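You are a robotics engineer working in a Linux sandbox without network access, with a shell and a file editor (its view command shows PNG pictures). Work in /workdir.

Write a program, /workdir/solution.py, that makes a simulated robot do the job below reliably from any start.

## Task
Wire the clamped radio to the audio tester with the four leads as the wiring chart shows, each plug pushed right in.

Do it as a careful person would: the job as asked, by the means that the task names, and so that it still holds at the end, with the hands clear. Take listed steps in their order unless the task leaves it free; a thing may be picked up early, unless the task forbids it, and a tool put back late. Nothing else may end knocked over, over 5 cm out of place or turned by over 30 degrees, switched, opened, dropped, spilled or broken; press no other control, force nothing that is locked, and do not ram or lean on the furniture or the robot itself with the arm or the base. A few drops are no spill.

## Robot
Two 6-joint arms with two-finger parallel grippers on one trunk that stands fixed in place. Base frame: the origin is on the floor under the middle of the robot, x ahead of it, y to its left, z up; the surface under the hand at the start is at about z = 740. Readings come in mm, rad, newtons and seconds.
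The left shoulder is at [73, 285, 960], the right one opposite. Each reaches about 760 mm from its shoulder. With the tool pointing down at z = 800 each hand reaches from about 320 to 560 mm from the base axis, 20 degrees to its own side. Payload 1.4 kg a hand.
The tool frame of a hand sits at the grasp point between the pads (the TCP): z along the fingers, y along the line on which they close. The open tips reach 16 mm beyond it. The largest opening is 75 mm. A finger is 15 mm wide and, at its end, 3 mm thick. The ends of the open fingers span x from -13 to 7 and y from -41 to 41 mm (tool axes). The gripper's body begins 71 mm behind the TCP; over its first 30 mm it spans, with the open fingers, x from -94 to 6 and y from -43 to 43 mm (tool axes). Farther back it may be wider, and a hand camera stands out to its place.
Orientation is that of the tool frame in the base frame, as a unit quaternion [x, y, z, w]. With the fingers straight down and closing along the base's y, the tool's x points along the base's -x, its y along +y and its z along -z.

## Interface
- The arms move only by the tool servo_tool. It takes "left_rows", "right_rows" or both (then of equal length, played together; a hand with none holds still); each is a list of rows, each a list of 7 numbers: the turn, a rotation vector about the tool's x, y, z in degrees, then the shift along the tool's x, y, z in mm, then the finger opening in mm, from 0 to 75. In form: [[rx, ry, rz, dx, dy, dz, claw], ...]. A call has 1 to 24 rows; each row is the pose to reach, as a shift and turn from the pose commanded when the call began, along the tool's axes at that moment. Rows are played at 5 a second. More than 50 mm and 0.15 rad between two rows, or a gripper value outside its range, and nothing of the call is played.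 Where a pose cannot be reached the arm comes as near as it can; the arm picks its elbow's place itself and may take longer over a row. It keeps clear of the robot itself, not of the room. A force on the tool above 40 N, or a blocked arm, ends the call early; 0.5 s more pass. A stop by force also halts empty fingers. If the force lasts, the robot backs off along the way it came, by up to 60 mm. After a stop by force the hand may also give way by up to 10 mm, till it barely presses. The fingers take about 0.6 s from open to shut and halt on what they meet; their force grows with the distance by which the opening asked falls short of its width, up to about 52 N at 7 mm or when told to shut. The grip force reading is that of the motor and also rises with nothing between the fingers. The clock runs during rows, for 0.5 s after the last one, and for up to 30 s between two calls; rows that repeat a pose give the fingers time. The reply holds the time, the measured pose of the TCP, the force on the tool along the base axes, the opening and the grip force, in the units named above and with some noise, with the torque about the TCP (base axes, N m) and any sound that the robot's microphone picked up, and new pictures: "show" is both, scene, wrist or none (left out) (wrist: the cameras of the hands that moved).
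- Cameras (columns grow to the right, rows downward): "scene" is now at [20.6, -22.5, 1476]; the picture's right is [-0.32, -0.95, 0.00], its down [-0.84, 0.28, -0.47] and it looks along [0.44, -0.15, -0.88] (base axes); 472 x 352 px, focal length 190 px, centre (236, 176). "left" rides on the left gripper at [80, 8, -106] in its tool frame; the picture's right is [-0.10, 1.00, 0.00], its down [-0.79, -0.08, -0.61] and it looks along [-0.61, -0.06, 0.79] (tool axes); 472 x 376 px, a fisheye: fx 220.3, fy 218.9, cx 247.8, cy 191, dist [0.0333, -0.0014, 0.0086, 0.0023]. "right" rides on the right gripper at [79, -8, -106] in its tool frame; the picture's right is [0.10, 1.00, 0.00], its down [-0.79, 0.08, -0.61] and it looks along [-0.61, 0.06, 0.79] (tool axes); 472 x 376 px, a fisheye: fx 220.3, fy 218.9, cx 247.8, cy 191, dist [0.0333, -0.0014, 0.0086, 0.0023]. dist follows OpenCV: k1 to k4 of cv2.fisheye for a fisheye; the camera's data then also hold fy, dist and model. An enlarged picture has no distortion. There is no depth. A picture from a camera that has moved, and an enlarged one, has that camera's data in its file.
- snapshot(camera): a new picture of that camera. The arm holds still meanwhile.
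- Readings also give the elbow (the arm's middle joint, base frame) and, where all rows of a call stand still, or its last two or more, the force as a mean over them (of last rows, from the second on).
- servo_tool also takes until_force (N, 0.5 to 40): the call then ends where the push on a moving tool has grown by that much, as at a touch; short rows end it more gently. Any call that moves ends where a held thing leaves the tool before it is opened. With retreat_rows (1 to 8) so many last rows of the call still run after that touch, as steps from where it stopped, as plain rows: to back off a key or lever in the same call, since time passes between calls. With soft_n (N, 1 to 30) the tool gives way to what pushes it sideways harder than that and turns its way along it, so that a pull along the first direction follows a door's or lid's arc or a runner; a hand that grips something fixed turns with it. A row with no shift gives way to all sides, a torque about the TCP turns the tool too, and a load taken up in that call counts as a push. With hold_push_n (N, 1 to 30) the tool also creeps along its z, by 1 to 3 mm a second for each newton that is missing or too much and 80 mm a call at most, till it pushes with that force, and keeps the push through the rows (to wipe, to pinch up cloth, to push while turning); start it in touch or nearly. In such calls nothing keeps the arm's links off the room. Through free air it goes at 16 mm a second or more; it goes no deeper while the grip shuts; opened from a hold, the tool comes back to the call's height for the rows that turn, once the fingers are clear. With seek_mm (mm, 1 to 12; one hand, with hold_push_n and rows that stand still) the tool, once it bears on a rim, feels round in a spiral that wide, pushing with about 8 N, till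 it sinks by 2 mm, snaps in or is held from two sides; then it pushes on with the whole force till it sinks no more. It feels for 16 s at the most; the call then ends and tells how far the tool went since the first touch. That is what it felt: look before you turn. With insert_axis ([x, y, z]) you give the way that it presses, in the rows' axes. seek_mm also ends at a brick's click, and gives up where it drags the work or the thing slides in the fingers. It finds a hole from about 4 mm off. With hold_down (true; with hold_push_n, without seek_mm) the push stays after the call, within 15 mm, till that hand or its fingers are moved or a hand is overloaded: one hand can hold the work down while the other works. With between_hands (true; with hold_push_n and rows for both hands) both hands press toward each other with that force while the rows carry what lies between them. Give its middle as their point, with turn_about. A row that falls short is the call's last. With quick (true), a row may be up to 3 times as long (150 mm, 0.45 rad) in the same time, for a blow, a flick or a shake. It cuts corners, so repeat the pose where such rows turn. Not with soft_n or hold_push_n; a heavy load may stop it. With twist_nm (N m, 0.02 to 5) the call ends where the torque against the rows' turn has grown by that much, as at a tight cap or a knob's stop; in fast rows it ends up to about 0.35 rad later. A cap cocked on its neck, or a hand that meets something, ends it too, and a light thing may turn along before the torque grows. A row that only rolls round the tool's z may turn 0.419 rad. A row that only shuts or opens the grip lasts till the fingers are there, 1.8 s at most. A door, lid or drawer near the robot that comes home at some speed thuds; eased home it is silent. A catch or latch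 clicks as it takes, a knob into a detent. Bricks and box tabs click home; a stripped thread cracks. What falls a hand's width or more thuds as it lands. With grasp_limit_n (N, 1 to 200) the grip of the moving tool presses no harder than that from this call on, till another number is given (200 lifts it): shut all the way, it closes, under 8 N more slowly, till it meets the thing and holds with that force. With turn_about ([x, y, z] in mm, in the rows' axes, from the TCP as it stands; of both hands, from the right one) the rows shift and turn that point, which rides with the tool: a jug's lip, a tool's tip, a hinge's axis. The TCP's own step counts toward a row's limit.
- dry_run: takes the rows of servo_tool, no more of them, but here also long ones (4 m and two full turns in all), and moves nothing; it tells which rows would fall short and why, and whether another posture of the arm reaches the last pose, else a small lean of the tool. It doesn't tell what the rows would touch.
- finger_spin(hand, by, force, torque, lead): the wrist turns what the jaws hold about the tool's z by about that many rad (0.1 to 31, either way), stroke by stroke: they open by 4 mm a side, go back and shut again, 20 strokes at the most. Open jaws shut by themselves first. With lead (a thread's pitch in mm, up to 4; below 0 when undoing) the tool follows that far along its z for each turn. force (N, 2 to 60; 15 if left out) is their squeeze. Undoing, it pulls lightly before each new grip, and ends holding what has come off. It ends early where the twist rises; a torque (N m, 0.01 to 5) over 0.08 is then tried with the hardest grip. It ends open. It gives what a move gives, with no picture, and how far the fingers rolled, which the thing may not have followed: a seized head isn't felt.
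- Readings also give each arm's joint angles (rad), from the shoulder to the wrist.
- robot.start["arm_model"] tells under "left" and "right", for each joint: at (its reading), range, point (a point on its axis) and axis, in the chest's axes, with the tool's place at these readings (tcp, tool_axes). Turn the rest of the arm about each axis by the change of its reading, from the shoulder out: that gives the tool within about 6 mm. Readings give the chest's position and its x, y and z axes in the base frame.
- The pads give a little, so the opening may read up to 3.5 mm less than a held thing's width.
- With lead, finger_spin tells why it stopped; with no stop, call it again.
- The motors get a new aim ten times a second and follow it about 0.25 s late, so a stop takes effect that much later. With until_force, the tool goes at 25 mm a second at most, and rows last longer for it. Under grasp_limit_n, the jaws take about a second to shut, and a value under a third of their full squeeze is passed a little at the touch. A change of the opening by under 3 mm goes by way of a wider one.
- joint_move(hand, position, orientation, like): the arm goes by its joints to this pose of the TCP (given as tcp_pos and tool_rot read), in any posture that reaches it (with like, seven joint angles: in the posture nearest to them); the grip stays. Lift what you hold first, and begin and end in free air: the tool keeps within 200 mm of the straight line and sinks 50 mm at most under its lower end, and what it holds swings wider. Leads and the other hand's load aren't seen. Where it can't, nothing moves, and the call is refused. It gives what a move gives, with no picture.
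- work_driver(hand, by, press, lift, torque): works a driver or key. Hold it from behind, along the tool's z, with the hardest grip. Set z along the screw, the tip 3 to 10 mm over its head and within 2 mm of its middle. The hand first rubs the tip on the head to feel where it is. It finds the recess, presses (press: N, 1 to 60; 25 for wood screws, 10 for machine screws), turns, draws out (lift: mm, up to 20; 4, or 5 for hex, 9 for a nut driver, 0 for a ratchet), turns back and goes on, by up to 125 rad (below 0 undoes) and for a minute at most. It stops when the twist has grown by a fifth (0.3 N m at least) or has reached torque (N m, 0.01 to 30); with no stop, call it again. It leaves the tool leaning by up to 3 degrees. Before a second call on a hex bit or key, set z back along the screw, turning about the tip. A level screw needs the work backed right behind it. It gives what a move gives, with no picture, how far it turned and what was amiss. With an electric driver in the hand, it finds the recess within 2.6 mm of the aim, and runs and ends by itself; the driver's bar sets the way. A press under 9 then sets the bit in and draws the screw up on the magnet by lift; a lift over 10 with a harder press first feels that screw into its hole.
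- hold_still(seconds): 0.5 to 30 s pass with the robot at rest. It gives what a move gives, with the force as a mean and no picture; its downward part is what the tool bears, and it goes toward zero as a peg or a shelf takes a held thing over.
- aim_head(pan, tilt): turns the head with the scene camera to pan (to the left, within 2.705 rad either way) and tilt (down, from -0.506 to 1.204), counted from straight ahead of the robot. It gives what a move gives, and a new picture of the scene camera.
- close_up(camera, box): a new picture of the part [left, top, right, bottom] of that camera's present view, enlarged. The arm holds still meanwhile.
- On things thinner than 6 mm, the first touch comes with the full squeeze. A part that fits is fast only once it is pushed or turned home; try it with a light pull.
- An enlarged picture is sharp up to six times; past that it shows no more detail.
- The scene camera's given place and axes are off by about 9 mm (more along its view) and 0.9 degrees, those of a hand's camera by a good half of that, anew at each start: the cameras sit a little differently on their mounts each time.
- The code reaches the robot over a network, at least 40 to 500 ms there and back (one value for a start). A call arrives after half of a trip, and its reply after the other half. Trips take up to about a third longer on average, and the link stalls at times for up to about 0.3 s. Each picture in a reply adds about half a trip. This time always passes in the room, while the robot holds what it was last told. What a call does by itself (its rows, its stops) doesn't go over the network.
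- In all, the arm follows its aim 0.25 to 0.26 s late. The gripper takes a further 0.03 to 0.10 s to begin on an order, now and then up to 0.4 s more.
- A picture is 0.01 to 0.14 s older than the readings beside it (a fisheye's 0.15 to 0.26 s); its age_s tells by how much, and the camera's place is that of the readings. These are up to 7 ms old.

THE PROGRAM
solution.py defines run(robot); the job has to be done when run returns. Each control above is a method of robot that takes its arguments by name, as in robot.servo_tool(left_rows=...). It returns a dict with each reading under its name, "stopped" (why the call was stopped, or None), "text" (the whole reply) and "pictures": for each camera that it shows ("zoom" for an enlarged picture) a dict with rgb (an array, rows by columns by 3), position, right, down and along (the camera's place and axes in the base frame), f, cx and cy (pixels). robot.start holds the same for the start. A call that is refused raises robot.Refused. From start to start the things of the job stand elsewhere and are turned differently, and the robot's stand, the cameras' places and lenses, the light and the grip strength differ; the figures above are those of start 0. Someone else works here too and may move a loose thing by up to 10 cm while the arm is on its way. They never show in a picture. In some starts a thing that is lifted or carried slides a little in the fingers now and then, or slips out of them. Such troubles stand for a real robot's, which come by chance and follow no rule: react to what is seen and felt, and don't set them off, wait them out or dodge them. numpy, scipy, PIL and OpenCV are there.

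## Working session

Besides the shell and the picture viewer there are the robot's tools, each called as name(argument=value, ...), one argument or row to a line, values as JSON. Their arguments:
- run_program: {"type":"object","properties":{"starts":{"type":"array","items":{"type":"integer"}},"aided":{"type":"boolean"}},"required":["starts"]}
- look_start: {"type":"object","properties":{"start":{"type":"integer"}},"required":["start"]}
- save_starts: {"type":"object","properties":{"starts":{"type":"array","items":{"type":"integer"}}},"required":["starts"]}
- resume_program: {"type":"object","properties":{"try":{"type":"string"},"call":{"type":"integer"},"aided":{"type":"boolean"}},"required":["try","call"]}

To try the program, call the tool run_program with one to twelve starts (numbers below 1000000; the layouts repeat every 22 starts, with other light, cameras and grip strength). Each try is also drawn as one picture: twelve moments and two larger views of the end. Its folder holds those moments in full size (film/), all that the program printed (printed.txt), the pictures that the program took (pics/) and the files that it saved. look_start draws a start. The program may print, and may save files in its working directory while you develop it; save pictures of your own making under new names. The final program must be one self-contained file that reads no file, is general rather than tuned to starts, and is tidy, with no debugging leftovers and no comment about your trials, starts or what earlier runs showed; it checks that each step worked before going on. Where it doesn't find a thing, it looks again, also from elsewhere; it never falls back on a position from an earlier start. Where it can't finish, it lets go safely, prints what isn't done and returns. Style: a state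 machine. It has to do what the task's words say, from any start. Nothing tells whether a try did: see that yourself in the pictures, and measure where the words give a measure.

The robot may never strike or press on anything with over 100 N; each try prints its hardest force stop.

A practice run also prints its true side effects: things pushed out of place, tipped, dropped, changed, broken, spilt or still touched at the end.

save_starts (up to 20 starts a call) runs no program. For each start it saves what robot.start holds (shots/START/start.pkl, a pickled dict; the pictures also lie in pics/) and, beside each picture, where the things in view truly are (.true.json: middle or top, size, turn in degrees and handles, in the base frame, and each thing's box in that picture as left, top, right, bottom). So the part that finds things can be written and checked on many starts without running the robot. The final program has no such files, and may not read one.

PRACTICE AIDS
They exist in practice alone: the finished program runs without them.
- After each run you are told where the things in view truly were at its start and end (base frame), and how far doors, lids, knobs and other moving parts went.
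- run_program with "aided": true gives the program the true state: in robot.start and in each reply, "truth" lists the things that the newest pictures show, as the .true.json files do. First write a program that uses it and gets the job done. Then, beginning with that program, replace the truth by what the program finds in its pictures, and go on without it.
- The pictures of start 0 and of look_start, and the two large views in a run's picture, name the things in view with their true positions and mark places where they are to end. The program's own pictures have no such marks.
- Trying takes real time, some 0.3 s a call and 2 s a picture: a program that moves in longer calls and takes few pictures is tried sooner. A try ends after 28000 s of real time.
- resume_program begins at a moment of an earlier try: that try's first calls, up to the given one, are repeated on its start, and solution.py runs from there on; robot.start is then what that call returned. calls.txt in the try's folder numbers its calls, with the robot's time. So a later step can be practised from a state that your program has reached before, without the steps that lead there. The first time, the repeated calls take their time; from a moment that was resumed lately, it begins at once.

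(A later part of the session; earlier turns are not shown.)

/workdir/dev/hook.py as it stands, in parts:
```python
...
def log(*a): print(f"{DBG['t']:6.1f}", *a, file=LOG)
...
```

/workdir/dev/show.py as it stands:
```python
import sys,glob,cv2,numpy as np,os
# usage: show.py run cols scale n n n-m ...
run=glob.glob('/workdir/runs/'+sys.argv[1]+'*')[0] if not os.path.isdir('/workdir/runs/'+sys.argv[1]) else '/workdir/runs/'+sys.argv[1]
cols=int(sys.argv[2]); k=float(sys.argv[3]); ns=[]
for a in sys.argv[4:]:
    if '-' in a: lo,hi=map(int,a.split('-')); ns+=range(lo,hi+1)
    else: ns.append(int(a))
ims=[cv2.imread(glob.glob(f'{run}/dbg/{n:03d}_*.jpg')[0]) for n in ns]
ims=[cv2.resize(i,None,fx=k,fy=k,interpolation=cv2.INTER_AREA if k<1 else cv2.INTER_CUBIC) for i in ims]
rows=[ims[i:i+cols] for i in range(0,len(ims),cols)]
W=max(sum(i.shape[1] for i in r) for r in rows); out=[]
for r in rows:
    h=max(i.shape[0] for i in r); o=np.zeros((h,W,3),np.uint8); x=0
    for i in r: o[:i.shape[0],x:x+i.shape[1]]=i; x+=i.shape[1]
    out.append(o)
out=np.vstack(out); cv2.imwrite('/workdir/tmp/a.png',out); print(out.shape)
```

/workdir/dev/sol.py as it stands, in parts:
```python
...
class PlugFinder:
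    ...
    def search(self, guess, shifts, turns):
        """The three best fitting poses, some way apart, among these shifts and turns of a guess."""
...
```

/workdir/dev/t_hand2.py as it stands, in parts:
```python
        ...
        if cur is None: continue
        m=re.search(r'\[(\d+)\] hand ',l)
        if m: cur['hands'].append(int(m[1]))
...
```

```bash
cd /workdir; ls runs/031_start327/dbg | grep -E '^1(2[1-9]|3[0-9]|4[0-9]|6[0-9]).*jpg'; grep -n "" runs/031_start327/calls.txt | sed -n 1,5p; awk '$1>=795' runs/031_start327/log.txt | cut -c1-200
```

```text
121_layout.jpg
122_bench.jpg
123_bench.jpg
124_bench.jpg
125_layout.jpg
126_bench.jpg
127_bench.jpg
128_bench.jpg
129_bench.jpg
130_layout.jpg
131_cable.jpg
132_layout.jpg
133_bench.jpg
134_bench.jpg
135_bench.jpg
136_layout.jpg
137_bench.jpg
138_bench.jpg
139_bench.jpg
140_layout.jpg
141_cable.jpg
142_layout.jpg
143_bench.jpg
144_layout.jpg
145_bench.jpg
146_bench.jpg
147_bench.jpg
148_bench.jpg
149_layout.jpg
160_layout.jpg
161_bench.jpg
162_bench.jpg
163_bench.jpg
164_layout.jpg
165_cable.jpg
166_layout.jpg
167_bench.jpg
168_bench.jpg
169_bench.jpg
1:1 1.8 s servo_tool
2:2 3.7 s servo_tool
3:3 5.2 s aim_head
4:4 5.8 s close_up
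5:5 6.4 s close_up
 795.3 [130] JOB tug black left [316.1 182.5] by [ -26.  -147.7]
 795.3 TUG
 816.7   sway
 816.7   [131] cable [-0.9  0.8  0.   0.   0.   0. ]
 821.3   stopped in row 9 (left hand): the force on the tool changed by as much as w
 823.9   shut 3.3 2.8
 836.0 [132] JOB black right -> tester cost 53.7 lean 20 roll 0 at [298.5 128.9] 156 true 312 131 748 yaw -119 tilt 89
 856.4   [133] bench  q 0.63 0.70 at [303.9 127.8 751.4] 151 rel [ -2.9   2.6 -59.8   1.9  -0.3  -4.8]  true 312 131 748 yaw -119 tilt 89
 862.2   sway
 862.2   [134] bench  q 0.68 0.73 at [306.5 128.5 750.6] 151 rel [ -3.9  -0.9 -19.    2.1  -0.1  -0.2]  true 312 131 748 yaw -119 tilt 89
 865.1   [135] bench  q 0.70 0.74 at [307.3 129.7 750.7] 150 rel [ 1.2 -2.6  0.8  1.6  0.5 -0.3]  true 312 131 748 yaw -119 tilt 89
 868.1   shut 14.5 11.7
 871.6   gap 14.1
 874.0   stopped in row 7 (right hand): the force on the tool passed its limit at 44
 874.0 !! carry Interrupted stopped in row 7 (right hand): the force on the tool passed its limit at 44 N (the readings are from after the stop); the commanded pose is now the measured one
 874.0 RECOVER
 878.2   stopped in row 2 (right hand): the force on the tool changed by as much as 
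 880.8   stopped in row 9 (right hand): the force on the tool changed by as much as 
 892.6 [136] JOB black right -> tester cost 56.5 lean 20 roll 14 at [384.  137.9] -42 true 387 140 748 yaw -127 tilt 81
 909.5   [137] bench  q 0.68 0.75 at [387.6 142.5 745.2] -42 rel [ -0.4   0.1 -67.3  -1.6   3.2  -0. ]  true 387 140 748 yaw -127 tilt 81
 912.8   [138] bench  q 0.83 0.89 at [387.  144.3 748.5] -41 rel [ -2.2   5.1 -13.    1.4   6.4   0.7]  true 387 140 748 yaw -127 tilt 81
 915.2   [139] bench  q 0.93 0.90 at [383.4 145.6 750.1] -40 rel [-2.9 -1.7 -0.4  0.6  7.6  0.8]  true 387 140 748 yaw -127 tilt 81
 918.6   shut 14.7 10.8
 922.2   gap 14.1
 925.1   stopped in row 8 (right hand): the force on the tool passed its limit at 49
 925.1 !! carry Interrupted stopped in row 8 (right hand): the force on the tool passed its limit at 49 N (the readings are from after the stop); the commanded pose is now the measured one
 925.1 RECOVER
 929.9   stopped in row 3 (right hand): the force on the tool changed by as much as 
 931.4   stopped in row 3 (right hand): the force on the tool changed by as much as 
 932.7   stopped in row 2 (right hand): the force on the tool changed by as much as 
 934.6   stopped in row 5 (right hand): the force on the tool changed by as much as 
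 944.5 [140] JOB tug black left [337.9 159.1] by [-35.  -60.6]
 944.5 TUG
 963.1   [141] cable [-0.7  2.5  0.   0.   0.  -0. ]
 967.4   stopped in row 8 (left hand): the force on the tool changed by as much as w
 970.5   shut 5.1 14.2
 980.4 [142] JOB black right -> tester cost 56.8 lean 20 roll 0 at [333.  113.9] -42 true 334 113 749 yaw -152 tilt 80
1000.3   sway
1000.3   [143] bench NONE q 0.55 0.75 at [325.7 118.4 762.7] -55 rel [ -8.7  -3.9 -52.5   2.8  -0.6 -13.2]  true 334 113 749 yaw -152 tilt 80
1000.3 !! approach Interrupted the plug is not seen from close by
1000.3 RECOVER
1009.4 [144] JOB black left -> tester RELAY cost 57.9 lean 35 roll 0 spot [395.  -20.6] 34 at [333.  113.9] -42 true 334 113 749 yaw -152 tilt 80
1028.0   [145] bench  q 0.79 0.78 at [335.4 109.5 749.1] -41 rel [  2.7  -6.4 -63.6   4.2   6.    0.2]  true 334 113 749 yaw -152 tilt 80
1031.2   [146] bench  q 0.88 0.87 at [330.3 108.4 751.7] -42 rel [ -4.3  -6.9 -15.7   5.2   6.4  -0.4]  true 334 113 749 yaw -152 tilt 80
1033.0   [147] bench  q 0.95 0.92 at [329.4 110.1 754.2] -41 rel [ -1.3  -0.2 -16.1   6.1   6.7  -0.6]  true 334 113 749 yaw -152 tilt 80
1035.6   [148] bench  q 0.88 0.82 at [328.3 110.3 753.9] -41 rel [-0.9 -0.8 -0.2  5.9  7.4 -0.1]  true 334 113 749 yaw -152 tilt 80
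1042.4   shut 17.2 8.8
1043.5   stopped in row 2 (left hand): the force on the tool passed its limit at 40 
1043.5 !! grasp Interrupted stopped in row 2 (left hand): the force on the tool passed its limit at 40 N (the readings are from after the stop); the commanded pose is now the measured one
1043.5 RECOVER
1050.3 [149] JOB tug black left [308.5 151.2] by [ -26.  -147.7]
1050.3 TUG
1068.9   [150] cable [-0.5  0.7  0.   0.   0.   0. ]
1073.3   stopped in row 8 (left hand): the force on the tool changed by as much as w
1076.3   shut 3.3 2.7
1087.8 [151] JOB black left -> tester RELAY cost 61.4 lean 20 roll -21 spot [395.  -20.6] 34 at [301.5 106.4] -42 true 303 108 750 yaw 150 tilt 88
1108.2   [152] bench  q 0.61 0.83 at [297.3 113.5 753.3] -27 rel [-12.4   0.1 -59.2  -2.2   2.7  15. ]  true 303 108 750 yaw 150 tilt 88
1108.2   replanned (array([0., 0.]), True)
1117.9   sway
1117.9   [153] bench NONE q 0.51 0.55 at [292.7 107.8 752.7] -25 rel [ -0.7  -6.3 -20.9 -27.2   3.3   3.2]  true 303 108 750 yaw 150 tilt 88
1120.7   [154] bench NONE q 0.58 0.74 at [287.7 116.9 772.7] -27 rel [-11.5  -0.1  18.9  -1.9   2.4  -0.4]  true 304 110 749 yaw 150 tilt 90
1127.7   shut 17.2 9.4
1131.0   gap 15.4
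1131.0 RELAY
1136.3   stopped in row 2 (left hand): the force on the tool changed by as much as w
1139.5   stopped in row 11 (left hand): the force on the tool changed by as much as 
1141.2   stopped in row 4 (left hand): the force on the tool changed by as much as w
1143.0   stopped in row 5 (left hand): the force on the tool changed by as much as w
1151.1 [155] JOB black left -> tester RELAY cost 62.3 lean 0 roll 0 spot [329.   54.4] 34 at [312.  146.9] 18 true 313 156 748 yaw -161 tilt 89
1166.4   [156] bench  q 0.79 0.79 at [304.3 148.6 745.4] 17 rel [-11.3   6.8 -66.   -0.8   0.3  -0.7]  true 313 156 748 yaw -161 tilt 89
1169.6   [157] bench  q 0.69 0.73 at [301.8 147.3 745.5] 17 rel [ -2.7  -2.8 -19.6   0.6  -1.6  -0.4]  true 313 156 747 yaw -162 tilt 90
1172.2   [158] bench  q 0.76 0.69 at [300.1 148.8 745.2] 19 rel [-0.4  3.7 -4.4  2.6 -1.9  2. ]  true 311 159 747 yaw -160 tilt 90
1174.5   [159] bench  q 0.75 0.70 at [299.2 152.4 745.1] 21 rel [-0.3  4.8 -0.7  3.2 -1.7  3.9]  true 310 161 747 yaw -158 tilt 90
1181.6   shut 16.7 11.1
1185.0   gap 14.7
1185.0 RELAY
1188.7   stopped in row 3 (left hand): the arm was blocked; the commanded pose is no
1188.7 !! relay Interrupted stopped in row 3 (left hand): the arm was blocked; the commanded pose is now the measured one
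1188.7 RECOVER
1194.1   stopped in row 7 (left hand): the force on the tool changed by as much as w
1202.6 [160] JOB black right -> tester cost 59.7 lean 35 roll 0 at [363.  187.4] 36 true 364 200 748 yaw -139 tilt 86
1220.8   [161] bench  q 0.77 0.83 at [358.6 196.  746.9] 36 rel [ -1.1   8.1 -69.3   0.1   2.6   0.1]  true 364 200 748 yaw -139 tilt 86
1224.4   [162] bench  q 0.83 0.88 at [355.7 196.7 749.2] 37 rel [ -1.8   4.2 -15.5   2.2   2.7   1.1]  true 364 200 748 yaw -139 tilt 86
1227.0   [163] bench NONE q 0.63 0.77 at [358.6 197.6 747.4] 60 rel [ 3.3  1.2  0.8  3.1  3.4 23.2]  true 359 200 748 yaw -136 tilt 90
1229.8   shut 16.9 7.1
1233.2   gap 14.3
1235.5   stopped in row 8 (right hand): the force on the tool passed its limit at 47
1235.5 !! carry Interrupted stopped in row 8 (right hand): the force on the tool passed its limit at 47 N (the readings are from after the stop); the commanded pose is now the measured one
1235.5 RECOVER
1242.0   stopped in row 11 (right hand): the force on the tool changed by as much as
1251.1 [164] JOB tug black left [371.8  63.5] by [  19.1 -108.3]
1251.1 TUG
1268.8   [165] cable [-0.1 -8.5  0.   0.   0.   0. ]
1273.0   stopped in row 7 (left hand): the force on the tool changed by as much as w
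1276.8   shut 2.2 49.6
1288.1 [166] JOB black right -> tester cost 62.1 lean 35 roll 0 at [348.   53.9] 66 true 347 68 747 yaw -110 tilt 90
1304.6   [167] bench  q 0.81 0.88 at [341.8  60.  742.1] 66 rel [ -1.8  12.4 -72.4   3.    1.1   0.6]  true 347 68 747 yaw -110 tilt 90
1308.0   [168] bench  q 0.86 0.92 at [341.3  58.9 744.3] 66 rel [ -3.2   2.  -17.    2.3   0.7  -0.2]  true 347 68 747 yaw -110 tilt 90
1310.3   [169] bench  q 0.84 0.89 at [342.2  58.4 745. ] 66 rel [-1.1 -0.3 -0.3  1.9  0.7  0.3]  true 347 68 747 yaw -110 tilt 90
1313.1   shut 14.3 12.9
1316.7   gap 13.9
1320.0   [170] hand  q 0.66 0.68 at [ 384.7 -322.   818.6] 1 rel [-1.5 -0.2  0.8  0.   0.3  0. ] [-0.4  1.1] true 396 -321 816 yaw -177 tilt 65
1322.4   [171] miss [-33.6   3.7   6.8] tilt [-1.1 -0.1  3.3] true 433 -322 792 yaw -177 tilt 91
1325.4   [172] miss [-12.2  -0.8   3.5] tilt [-0.1 -0.5  0.4] true 454 -325 789 yaw -179 tilt 92
1327.7   [173] miss [-5.2 -1.6  2.2] tilt [ 0.2 -0.1 -0. ] true 461 -325 787 yaw -180 tilt 91
1329.7   [174] miss [-5.5 -0.3  0. ] tilt [-0.2  0.2  0.1] true 460 -323 785 yaw -180 tilt 91
1329.7 ENTER
1333.7   [175] miss [12.   0.7 -0.2] tilt [0.2 0.2 0.1] true 478 -323 785 yaw -180 tilt 91
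1333.7 PUSH
1338.6   heard snap
1338.6   [176] miss [29.8  0.5 -0.4] tilt [ 0.1 -0.2  0.1] true 496 -323 786 yaw -180 tilt 91
1343.6   [177] miss [30.7  0.6  0.1] tilt [-0.5  0.  -0.1] true 497 -323 786 yaw -180 tilt 91
1343.6 RELEASE
1353.7 INSPECT
1353.7   presence yellow tester 1.0
1353.7   presence white tester 1.0
1353.7   presence red tester 1.0
1353.7   presence black tester 1.0
1353.7   presence yellow radio 1.0
1353.7   presence white radio 1.0
1353.7   presence red radio 1.0
1353.7   presence black radio 1.0
1353.7 FINISH
1353.7 END seated 8 rounds 33 calls 662 pics 250 real 2201 cpu 327
```

```bash
cd /workdir; python3 dev/show.py 031_start327 2 1.0 121 125 130 132
```

```text
(854, 1168, 3)
```

View /workdir/tmp/a.png

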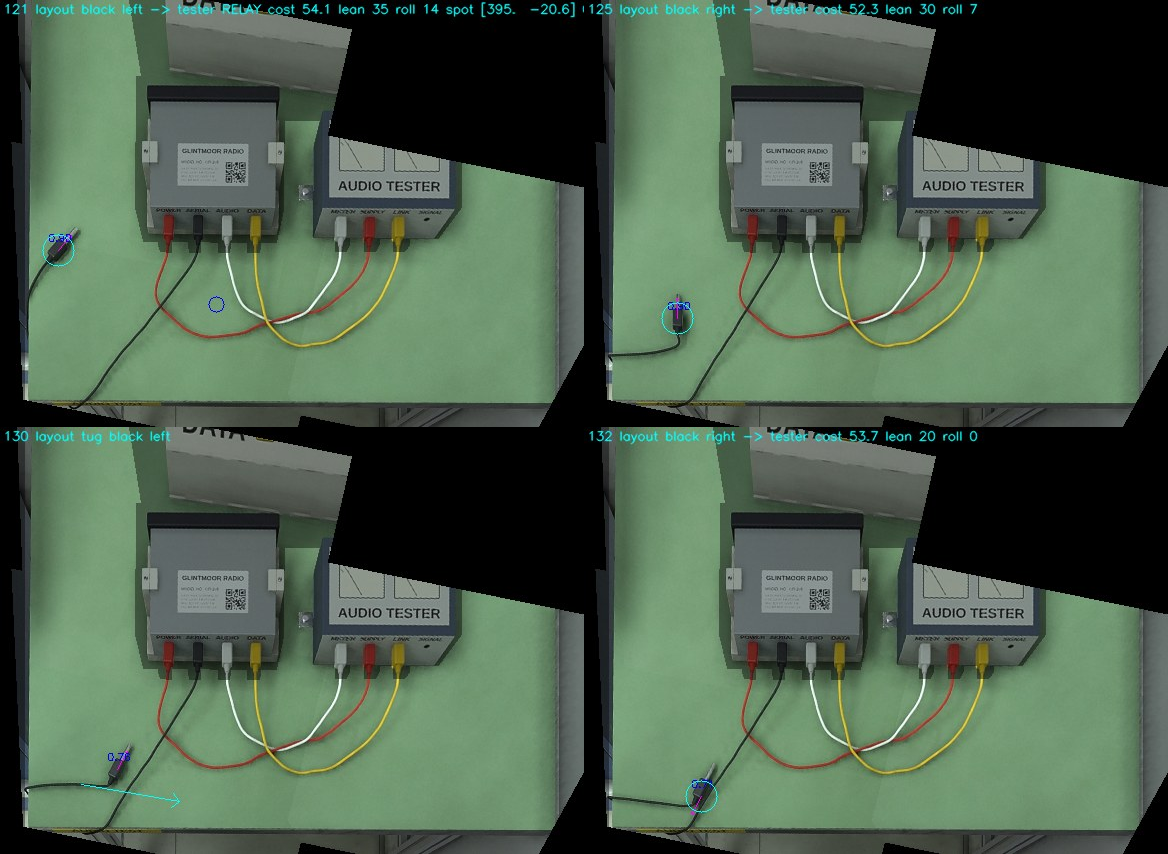

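```bash
cd /workdir; python3 dev/show.py 031_start327 2 1.0 151 160 164 166; ls runs/031_start327/film
```

```text
(854, 1168, 3)
00_0s.png
01_53s.png
02_108s.png
03_135s.png
04_199s.png
05_300s.png
06_434s.png
07_614s.png
08_856s.png
09_1027s.png
10_1203s.png
11_1359s.png
```

View /workdir/tmp/a.png

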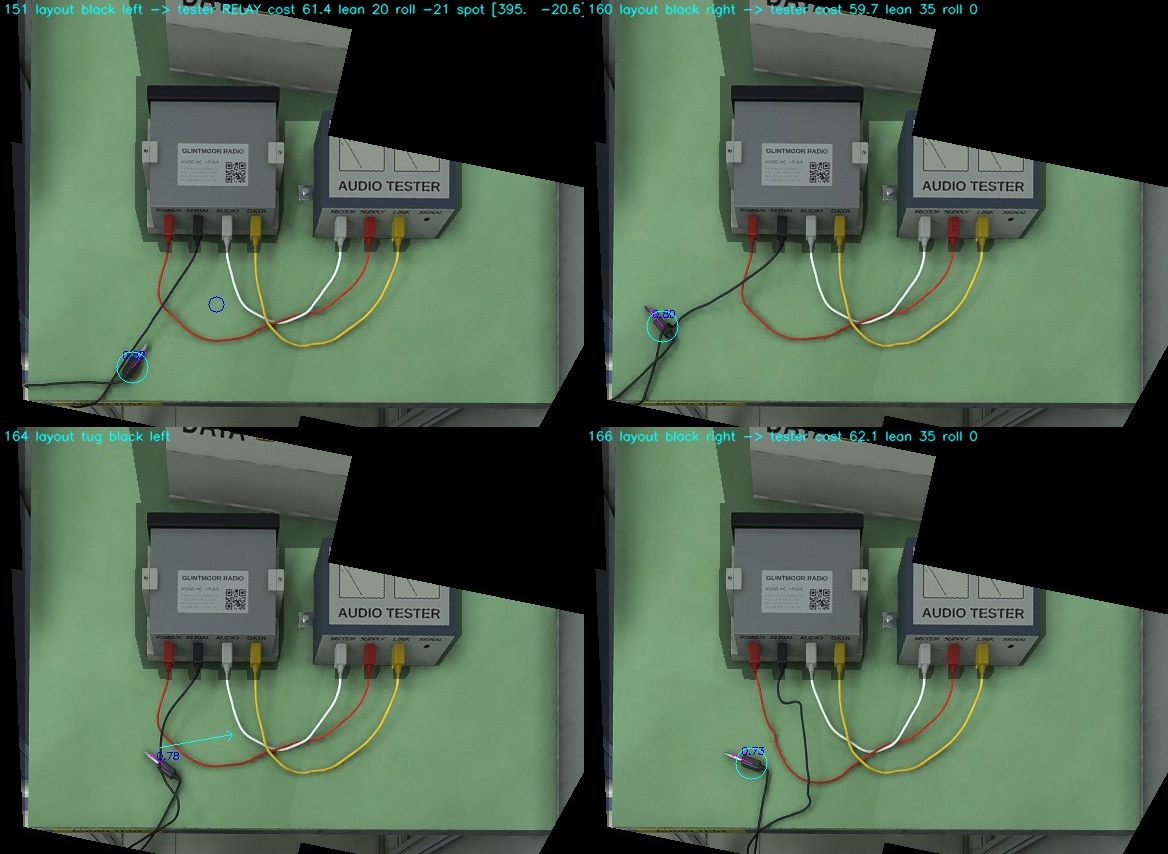

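View /workdir/runs/031_start327/film.png

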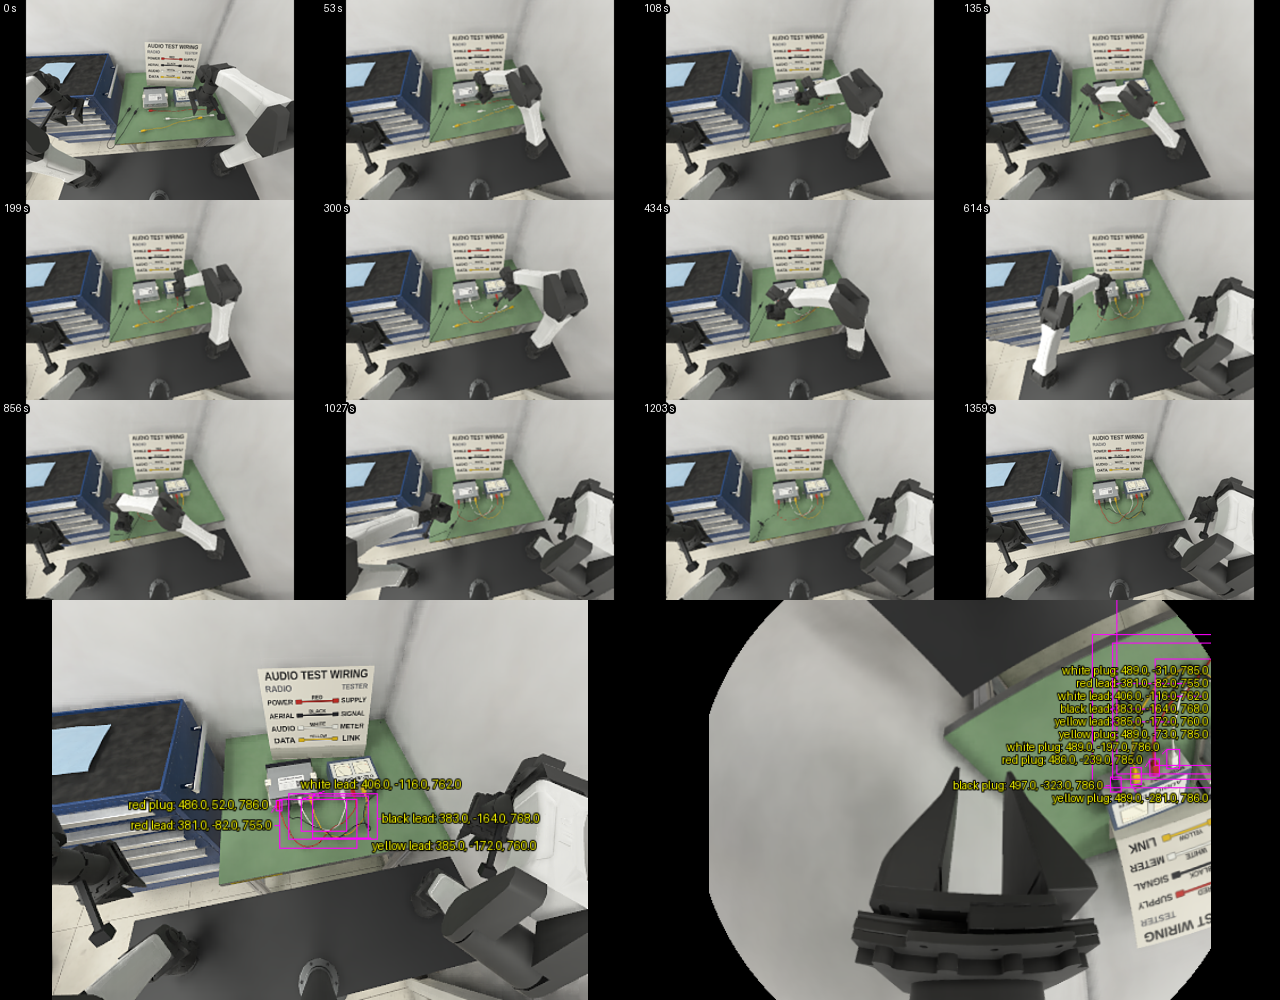

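```bash
cd /workdir; python3 dev/show.py 031_start327 2 1.0 4 73 95 121; ls runs | wc -l; grep -l "carry Interrupted stopped\|relay Interrupted stopped" runs/0[2-3]*/log.txt
```

```text
(854, 1168, 3)
133
runs/031_start327/log.txt
```

View /workdir/tmp/a.png

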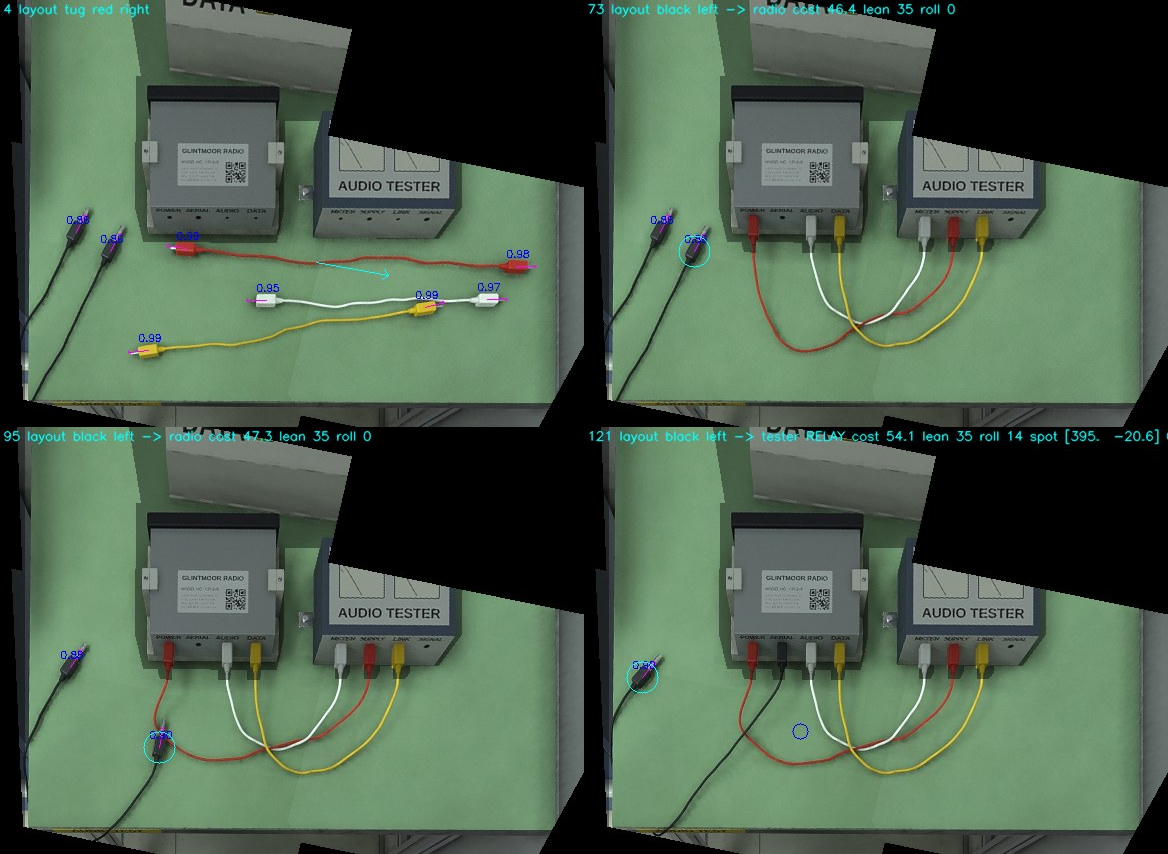

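```bash
cd /workdir; cat dev/parts/30_scene.py; cat dev/parts/00_head.py
```

```text
# ---------------------------------------------------------------- the bench, seen from the head

class Bench:
    """The mat's outline, and a grid over it for pictures as from straight above."""
    CELL = 1.5

    def __init__(self, front, back, right, left):
        self.front, self.back, self.right, self.left = front, back, right, left
        self.xs = np.arange(min(back, front + 600), front - 40, -self.CELL)
        self.ys = np.arange(left + 40, right - 40, -self.CELL)

    def moved(self, offset):
        return Bench(self.front + offset[0], self.back + offset[0], self.right + offset[1], self.left + offset[1])

    def part(self, near, far, first, last):
        """The corners of a part of the mat: mm from its front edge, and shares of its width from the left."""
        ys = np.interp([first, last], [0, 1], [self.left, self.right])
        return corners([self.front + near, self.front + far], ys, [BENCH_Z])

    def grid(self, z):
        x, y = np.meshgrid(self.xs, self.ys, indexing="ij")
        return np.dstack([x, y, np.full_like(x, z)])

    def cells(self, points):
        points = np.asarray(points, float)
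        return np.stack([self.ys[0] - points[..., 1], self.xs[0] - points[..., 0]], -1) / self.CELL

    def inside(self, points):
        """How far points lie within the mat's outline."""
        return -box_gap(np.asarray(points, float)[..., :2], (self.front, self.right), (self.back, self.left))


def bare_mat(view, points):
    """Which points of a grid show the mat itself, rather than its mirror image in a glossy face."""
    mat = (colour_maps(view.colours(points), view.mat)["mat"] > 0.8) & view.sees(points)
    return cv2.medianBlur(mat.astype(np.uint8), 5)


def find_bench(view):
    x, y = np.meshgrid(np.arange(100.0, 1100, 3), np.arange(-900.0, 700, 3), indexing="ij")
    points = np.dstack([x, y, np.full_like(x, BENCH_Z)])
    mat = bare_mat(view, points)
    labels = cv2.connectedComponents(cv2.morphologyEx(mat, cv2.MORPH_CLOSE, disc(4)))[1]
    green = labels == 1 + np.bincount(labels[mat > 0], minlength=2)[1:].argmax()
    rows, columns = np.nonzero(green.sum(1) > 60)[0], np.nonzero(green.sum(0) > 40)[0]
    if len(rows) < 100 or len(columns) < 150:
        return None
    return Bench(x[rows[0], 0], x[rows[-1], 0], y[0, columns[0]], y[0, columns[-1]])


def find_units(view, bench):
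    """Rough panel poses: the two notches that the units cut into the free mat, the left one first."""
    points = bench.grid(BENCH_Z)
    other = (1 - bare_mat(view, points)) & (bench.inside(points) > 25) & view.sees(points)
    other = cv2.morphologyEx(other, cv2.MORPH_OPEN, np.ones((41, 61), np.uint8))
    reach = np.where(other.any(0), (other[::-1] > 0).argmax(0), len(other))
    count, labels = cv2.connectedComponents((np.abs(reach - np.percentile(reach, 25)) < 25).astype(np.uint8)[None])
    spans = [np.nonzero(labels[0] == k)[0] for k in range(1, count)]
    return [pose([bench.xs[-1] + bench.CELL * np.median(reach[span]), bench.ys[span].mean(), SOCKET_Z])
            for span in spans if 150 < len(span) * bench.CELL < 260]


def face_grid(panel, cell, half_width, low, high):
    y, z = np.meshgrid(np.arange(half_width, -half_width - 1e-6, -cell), np.arange(high, low - 1e-6, -cell))
    return place(panel, np.dstack([0 * y, y, z]))


def find_holes(view, panel):
    """Pixels of four evenly spaced holes in a row near the supposed panel, from left to right, or None."""
    cell = 0.4
    points = face_grid(panel, cell, 135, -85, 85)
    dark = ink(view.colours(points), int(13 / cell))
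    count, labels, boxes, _ = cv2.connectedComponentsWithStats((dark > 0.35).astype(np.uint8))
    spots = []
    for k in range(1, count):
        width, height, area = boxes[k, 2] * cell, boxes[k, 3] * cell, boxes[k, 4] * cell ** 2
        if 3 < width < 11 and 2.5 < height < 11 and 0.6 < width / height < 1.6 and area > 0.62 * width * height:
            spot = cv2.dilate((labels == k).astype(np.uint8), disc(2))
            rim = cv2.dilate(spot, disc(4)) > spot
            if (dark[rim] > 0.3).mean() < 0.02:
                spots.append(np.average(points[spot > 0], 0, np.clip(dark[spot > 0] - 0.15, 0, 0.3)))
    spots = sorted(spots, key=lambda spot: -spot @ panel[:3, 1])[:24]
    rows = [np.array(row) for row in combinations(spots, 4)]
    rows = [row for row in rows if 33 < norm(row[3] - row[0]) / 3 < 54 and abs(row[3, 2] - row[0, 2]) < 30]
    uneven = [np.abs(np.diff(row, 2, axis=0)).max() for row in rows]
    return view.project(rows[int(np.argmin(uneven))]) if rows and min(uneven) < 4 else None


def top_view(views, bench):
    """The bench as from straight above, pieced together from several pictures."""
    points = bench.grid(PLUG_Z)
    rgb, best = np.zeros(points.shape, np.uint8), np.zeros(points.shape[:2])
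    for view in views:
        pixels = view.project(points)
        worth = np.clip(np.minimum(pixels, view.size - 1 - pixels).min(-1), 0, 30) * view.focal[0]
        better = worth > best
        tile = view.colours(points)
        tile = np.clip(tile * np.array(MAT_RGB) / mat_colour(tile[worth > 0], view.mat), 0, 255)
        rgb[better], best[better] = tile[better], worth[better]
    return rgb, best > 0


def plug_stencils(colour, yaw, cell):
    """Weights that favour a body with its cable behind it and none of its colour around it; and those surroundings."""
    reach = int(42 / cell)
    y, x = np.meshgrid(*[np.arange(reach, -reach - 1, -1) * cell] * 2)
    ahead, aside = x * np.cos(yaw) + y * np.sin(yaw), np.abs(y * np.cos(yaw) - x * np.sin(yaw))
    body = (np.abs(ahead) < 15) & (aside < 7)
    tail = (ahead < -17) & (ahead > -34) & (aside < 2.5)
    beside = (ahead < 26) & (ahead > -30) & (aside < 17) & ((aside > 11) | (ahead > 20) & (aside > 4)
                                                            | (ahead < -20) & (aside > 6.5))
    beyond = (ahead > 18) & (ahead < 38) & (aside < 3) & ((colour != "white") | (ahead > 30))
    parts = ((body, 0.85), (tail, 0.15), (beside, -0.6), (beyond, -0.1))
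    return sum(part * weight / part.sum() for part, weight in parts), beside / beside.sum()


class Layout:
    """What lies where on the bench at one moment: each lead's pixels and its loose plugs."""
    LIKELY = 0.62               # the least score of a plug
    PACE = 5.0                  # along a cable

    def __init__(self, views, bench, solids):
        """`solids` are the corners of the things that stand on the bench and hide part of it."""
        self.bench = bench
        self.rgb, seen = top_view(views, bench)
        hidden = np.zeros(seen.shape, np.uint8)
        for solid in solids:
            outline = bench.cells(views[0].on_level(views[0].project(solid), PLUG_Z))
            cv2.fillConvexPoly(hidden, cv2.convexHull(np.round(outline).astype(np.int32)), 1)
        self.seen = seen & (hidden == 0) & (bench.inside(bench.grid(PLUG_Z)) > -3)
        maps = colour_maps(self.rgb, np.array(MAT_RGB))
        self.maps = {colour: (maps[colour] * self.seen).astype(np.float32) for colour in COLOURS}
        self.bare = np.clip(maps["mat"] + maps["red"] + maps["yellow"], 0, 1).astype(np.float32)

    def plugs(self, colour):
        """Up to four likely plugs of one colour as (score, pose), the likeliest first."""
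        yaws, scores = np.radians(np.arange(0, 360, 6)), []
        for yaw in yaws:
            own, around = plug_stencils(colour, yaw, self.bench.CELL)
            scores.append(cv2.filter2D(self.maps[colour], -1, own, borderType=cv2.BORDER_CONSTANT)
                          - 0.6 * ramp(cv2.filter2D(self.bare, -1, around), 0.65, 0.25))
        scores = np.array(scores)
        best, found = scores.max(0), []
        while len(found) < 4 and best.max() > self.LIKELY:
            row, column = np.unravel_index(best.argmax(), best.shape)
            found.append((float(best.max()), level_pose([self.bench.xs[row], self.bench.ys[column], PLUG_Z],
                                                        wrap(yaws[scores[:, row, column].argmax()]))))
            cv2.ellipse(best, (int(column), int(row)), (20, 9), -90 - np.degrees(heading(found[-1][1])), 0, 360, 0, -1)
        return found

    def room(self, colour):
        """For each cell, its distance from the other leads."""
        others = sum(self.maps[other] for other in COLOURS if other != colour) > 0.5
        others = cv2.morphologyEx(others.astype(np.uint8), cv2.MORPH_OPEN, np.ones((2, 2), np.uint8))
        return cv2.distanceTransform(1 - others, cv2.DIST_L2, 3) * self.bench.CELL

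    def crowd(self, colour):
        """For each cell, how much of this lead lies around it."""
        return cv2.filter2D(self.maps[colour], -1, disc(24 / self.bench.CELL).astype(np.float32))

    def at(self, cells, points):
        return pick(cells, self.bench.cells(np.atleast_2d(points)))

    def strand(self, colour, start=None):
        """The points in plain view along a lead, and how far along it each lies.

        It is followed from its point nearest to `start`, or else from its hindmost one, in its longest direction."""
        within = self.bench.inside(self.bench.grid(PLUG_Z)) > 12
        lead = cv2.GaussianBlur(self.maps[colour] * within, (0, 0), 1)
        _, labels, boxes, _ = cv2.connectedComponentsWithStats((lead > 0.35).astype(np.uint8))
        points = self.bench.grid(PLUG_Z)[(labels > 0) & (boxes[labels, 2:4].max(-1) * self.bench.CELL > 40)]
        if not len(points):
            return points, np.zeros(0)
        first = points[0 if start is None else norm((points - start)[:, :2], axis=1).argmin()]
        hidden = within & (~self.seen | (self.room(colour) < 3))
        likely = np.maximum(ramp(lead, 0.1, 0.7), 0.5 * hidden).astype(np.float32)
        trails = [self.follow(likely, first, yaw) for yaw in np.radians(np.arange(0, 360, 45))]
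        trail = max(trails, key=lambda trail: (self.at(lead, trail) > 0.35).sum() + norm(trail[:12][-1] - first) / 2)
        shown = self.at(lead, trail) > 0.35
        return trail[shown], self.PACE * np.nonzero(shown)[0]

    def follow(self, likely, point, yaw):
        """Paces along a line in a map, each time on the arc that suits it best, and so straight over crossings."""
        kinks, bends, _ = corners(np.linspace(-0.45, 0.45, 11), np.linspace(-0.4, 0.4, 9), [0]).T
        turns, trail = kinks[:, None] + bends[:, None] * np.arange(5), [point]
        while len(trail) * self.PACE < 700:
            arcs = trail[-1] + self.PACE * np.cumsum(np.dstack([np.cos(yaw + turns), np.sin(yaw + turns), 0 * turns]), 1)
            scores = self.at(likely, arcs) @ [0.3, 0.25, 0.2, 0.15, 0.1] - 0.25 * np.abs(kinks) - 0.25 * np.abs(bends)
            if scores.max() < 0.25:
                break
            trail.append(arcs[scores.argmax(), 0])
            yaw += kinks[scores.argmax()]
        return np.array(trail)
"""Wire the clamped radio to the audio tester as the wiring chart shows.

Lengths are in mm and angles in rad. A pose is a 4 x 4 matrix in the base frame. A plug's frame sits in the
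middle of its body with x along the pin; a panel's frame sits in the middle of its row of sockets with x into
the unit.
"""
import re
from collections import Counter
from dataclasses import dataclass, replace
from enum import Enum, auto
from itertools import combinations, islice, product

import cv2
import numpy as np
from numpy.linalg import inv, norm
from scipy.optimize import linear_sum_assignment
from scipy.spatial.transform import Rotation

BENCH_Z = 740.0
MAT_RGB = (112.0, 150.0, 112.0)
COLOURS = ("red", "yellow", "white", "black")
UNITS = ("radio", "tester")
ENDS = tuple(product(COLOURS, UNITS))

PLUG_HALF = np.array([15.0, 7.5, 7.5])
PLUG_ROUNDING = 2.5
PLUG_Z = BENCH_Z + PLUG_HALF[2]
GLINT = {"red": 0.15, "yellow": 0.15, "white": 0.05, "black": 0.3}          # of the outline, lost to reflections
PIN_LENGTH = {"red": 10.0, "yellow": 14.0, "white": 14.0, "black": 30.0}
PIN_RADIUS = {"red": 2.75, "yellow": 1.75, "white": 1.75, "black": 3.15}
PIN_SHEEN = 1.4                                                             # rounding of the long pin's visible outline

SOCKETS = np.array([[0.0, y, 0.0] for y in (63, 21, -21, -63)])
SOCKET_Z = BENCH_Z + 46.0
LABEL_Z = 14.3
FACE = {"radio": (88.4, -27.5, 21.7), "tester": (93.8, -44.6, 21.7)}        # half width, foot, top
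HOUSING = {"radio": ((-4, -101, -46), (175, 101, 27)), "tester": ((0, -95, -46), (141, 95, 23))}

FINGER = np.array([[7, 0, 16], [-3, 0, 16], [7, 3, 16], [-3, 3, 16],            # y counts from the pad outward
                   [7, 7, -5], [7, 0, -5], [-23, 0, -5], [-23, 5, -5],
                   [7, 0, -55], [7, 25, -55], [-70, 2, -55], [-70, 25, -55]], float)
FINGER_TIP = np.array([6.5, 1.5, 15.5])

OPEN, PINCH_OPEN = 27.0, 34.0               # the fingers' opening around a plug and around a cable
PLUG_GAP = 14.1                             # the opening that the fingers read when shut on a plug
PINCHED = 3.0                               # the opening that holds a cable without crushing it
LEAST_LEAN = 0.3                            # of the hand, for it to clear the panel while pushing a plug in
HOVER = 60.0                                # above a lying plug, for the first look at it
CARRY_Z, TRAVEL_Z = BENCH_Z + 80, BENCH_Z + 135
```

```bash
cd /workdir; cat > dev/t_lay22.py <<'E'
import glob,re,cv2,numpy as np
best={}
for d in sorted(glob.glob('runs/0[23]*_start*')):
    s=int(d.split('start')[1]); f=sorted(glob.glob(d+'/dbg/*_layout.jpg'))
    if f: best[s%22]=(s,f[0])
ims=[]
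for k in range(22):
    if k not in best: continue
    s,f=best[k]; im=cv2.imread(f)
    im=im[:, :330]
    im=cv2.resize(im,(220,int(im.shape[0]*220/330)))
    c=np.zeros((290,220,3),np.uint8); c[:min(290,im.shape[0])]=im[-290:] if im.shape[0]>=290 else im
    cv2.putText(c,f'L{k} {s}',(4,30),0,0.6,(255,255,255),2); ims.append(c)
while len(ims)%6: ims.append(np.zeros_like(ims[0]))
cv2.imwrite('tmp/a.png',np.vstack([np.hstack(ims[i:i+6]) for i in range(0,len(ims),6)]))
E
python3 dev/t_lay22.py; for r in runs/0*_start{19,41,63,85,107,129,151,173,305}; do [ -f $r/log.txt ] && echo $r && grep "JOB.*black" $r/log.txt | cut -c1-150; done
```

```text
runs/025_start173
 409.9 [73] JOB black left -> radio cost 45.9 lean 35 roll 7 at [502.8 199.6] -30 true 511 197 747 yaw -27 tilt 90
 474.5 [86] JOB black right -> tester cost 52.9 lean 35 roll 21 at [474.3 144.1] -18 true 484 144 747 yaw -16 tilt 90
 557.3 [104] JOB black right -> tester cost 53.1 lean 30 roll 0 at [ 411.3 -329.9] -48 true 418 -336 747 yaw 58 tilt 90
 627.8 [120] JOB black right -> tester cost 53.8 lean 35 roll 0 at [ 415.8 -325.4] -36 true 425 -331 747 yaw 92 tilt 90
runs/029_start305
 384.9 [72] JOB black left -> radio cost 45.9 lean 35 roll 7 at [494.6 201.3] -30 true 511 197 747 yaw -27 tilt 90
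 480.3 [92] JOB black right -> tester cost 53.6 lean 35 roll 14 at [470.6 147.3] -6 true 484 144 747 yaw -9 tilt 90
```

View /workdir/tmp/a.png

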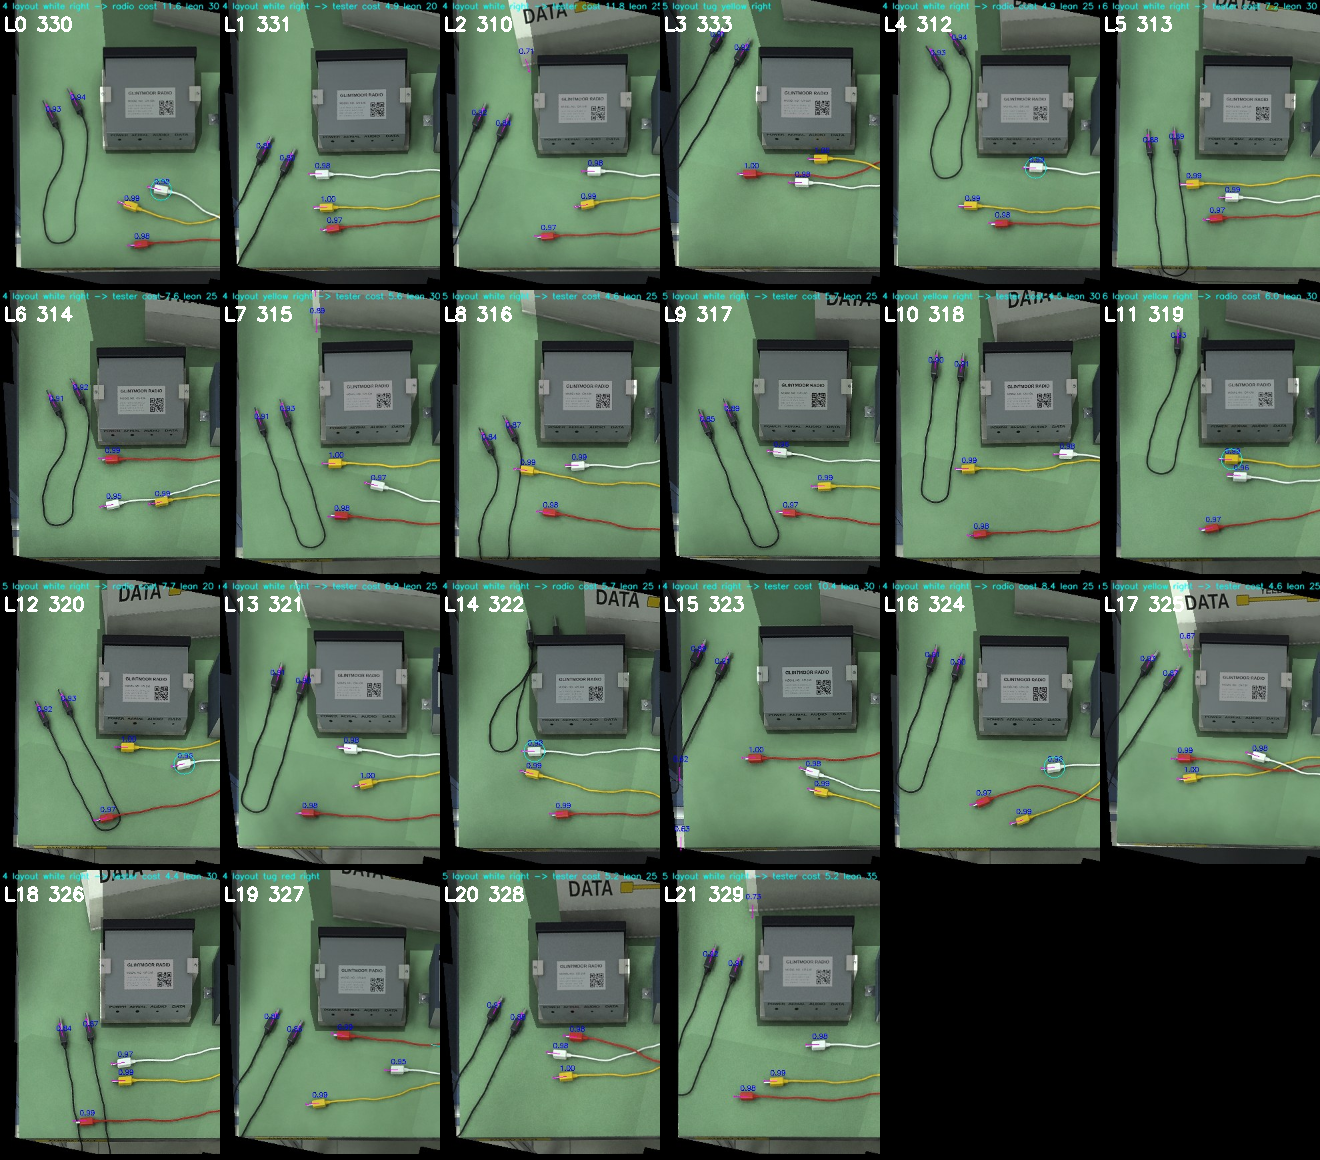

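```bash
cd /workdir; cat > dev/t_lay2.py <<'E'
import glob,re,cv2,numpy as np,sys
ims=[]
for d in sorted(glob.glob('runs/0[23]*_start*')):
    s=int(d.split('start')[1])
    if s%22 not in (1,19,20,2): continue
    try: lines=open(d+'/log.txt').read().splitlines()
    except: continue
    jobs=[l for l in lines if 'JOB' in l and 'black' in l.split('true')[0]]
    print(d,s%22,[re.sub(r'\s+',' ',l.split('JOB')[1].split('cost')[0]+l.split(' at ')[-1].split('true')[0]) for l in jobs])
    for l in jobs[:3]:
        n=int(re.search(r'\[(\d+)\]',l).group(1)); f=glob.glob(d+f'/dbg/{n:03d}_layout.jpg')
        if not f: continue
        im=cv2.imread(f[0])[:, :300]
        im=cv2.resize(im,(180,int(im.shape[0]*180/300)))
        c=np.zeros((190,180,3),np.uint8); c[:]=im[-190:]
        cv2.putText(c,f'L{s%22} {s}:{n}',(4,15),0,0.5,(255,255,255),2); ims.append(c)
while len(ims)%8: ims.append(np.zeros_like(ims[0]))
cv2.imwrite('tmp/a.png',np.vstack([np.hstack(ims[i:i+8]) for i in range(0,len(ims),8)]))
E
python3 dev/t_lay2.py | cut -c1-330
```

```text
runs/020_start67 1 [' black left -> radio [446.7 263.1] -30 ', ' black right -> tester [421.2 210.6] -18 ']
runs/023_start90 2 [' black left -> radio [530.5 229.3] -24 ', ' black left -> tester RELAY [505. 173.8] -24 ', ' black right -> tester [388. 137.8] 36 ']
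runs/024_start133 1 [' black left -> radio [444.7 270.6] -30 ', ' black left -> tester RELAY [417.7 215.1] -18 ', ' black right -> tester [ 287.2 -234.9] -84 ']
runs/024_start134 2 [' black left -> radio [498.1 175.2] -24 ', ' black left -> tester RELAY [522.1 230.7] -24 ', ' black right -> tester [367.6 133.2] 0 ']
runs/025_start173 19 [' black left -> radio [502.8 199.6] -30 ', ' black right -> tester [474.3 144.1] -18 ', ' black right -> tester [ 411.3 -329.9] -48 ', ' black right -> tester [ 415.8 -325.4] -36 ']
runs/025_start174 20 [' black left -> radio [492.7 202.9] -30 ', ' black left -> tester RELAY [468.7 286.9] -30 ', ' black right -> tester [417.7 -83.6] 0 ']
runs/029_start305 19 [' black left -> radio [494.6 201.3] -30 ', ' black right -> tester [470.6 147.3] -6 ']
runs/029_start306 20 [' black left -> radio [492.4 198.3] -30 ', ' black left -> tester RELAY [466.9 282.3] -30 ', ' black right -> tester [421.9 -82.2] 0 ']
runs/030_start309 1 [' black left -> radio [418.6 214.6] -30 ', ' black left -> radio [444.1 271.6] -30 ', ' black right -> tester [331.6 106.6] 36 ']
runs/030_start310 2 [' black left -> radio [496.6 174.2] -24 ', ' black left -> tester RELAY [520.6 228.2] -24 ', ' black right -> tester [351.1 106.7] -6 ']
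runs/031_start327 19 [' black left -> radio [475.5 139.4] -30 ', ' black left -> radio [372. 65.9] -12 ', ' black left -> tester RELAY [477. 217.4] -42 ', ' black right -> tester [375. 164.9] 0 ', ' tug black left [316.1 182.5] by [ -26. -147.7] 795.3 [130] JOB tug black left [316.1 182.5] by [ -26. -147.7]', ' black right -> te
runs/031_start328 20 [' black left -> radio [488.8 198.4] -30 ', ' black left -> tester RELAY [461.8 282.4] -30 ', ' black right -> tester [424.3 -83.6] 0 ']
runs/031_start331 1 [' black left -> radio [409.9 220.4] -30 ', ' black left -> radio [436.9 275.9] -30 ', ' black right -> tester [325.9 109.4] 36 ']
```

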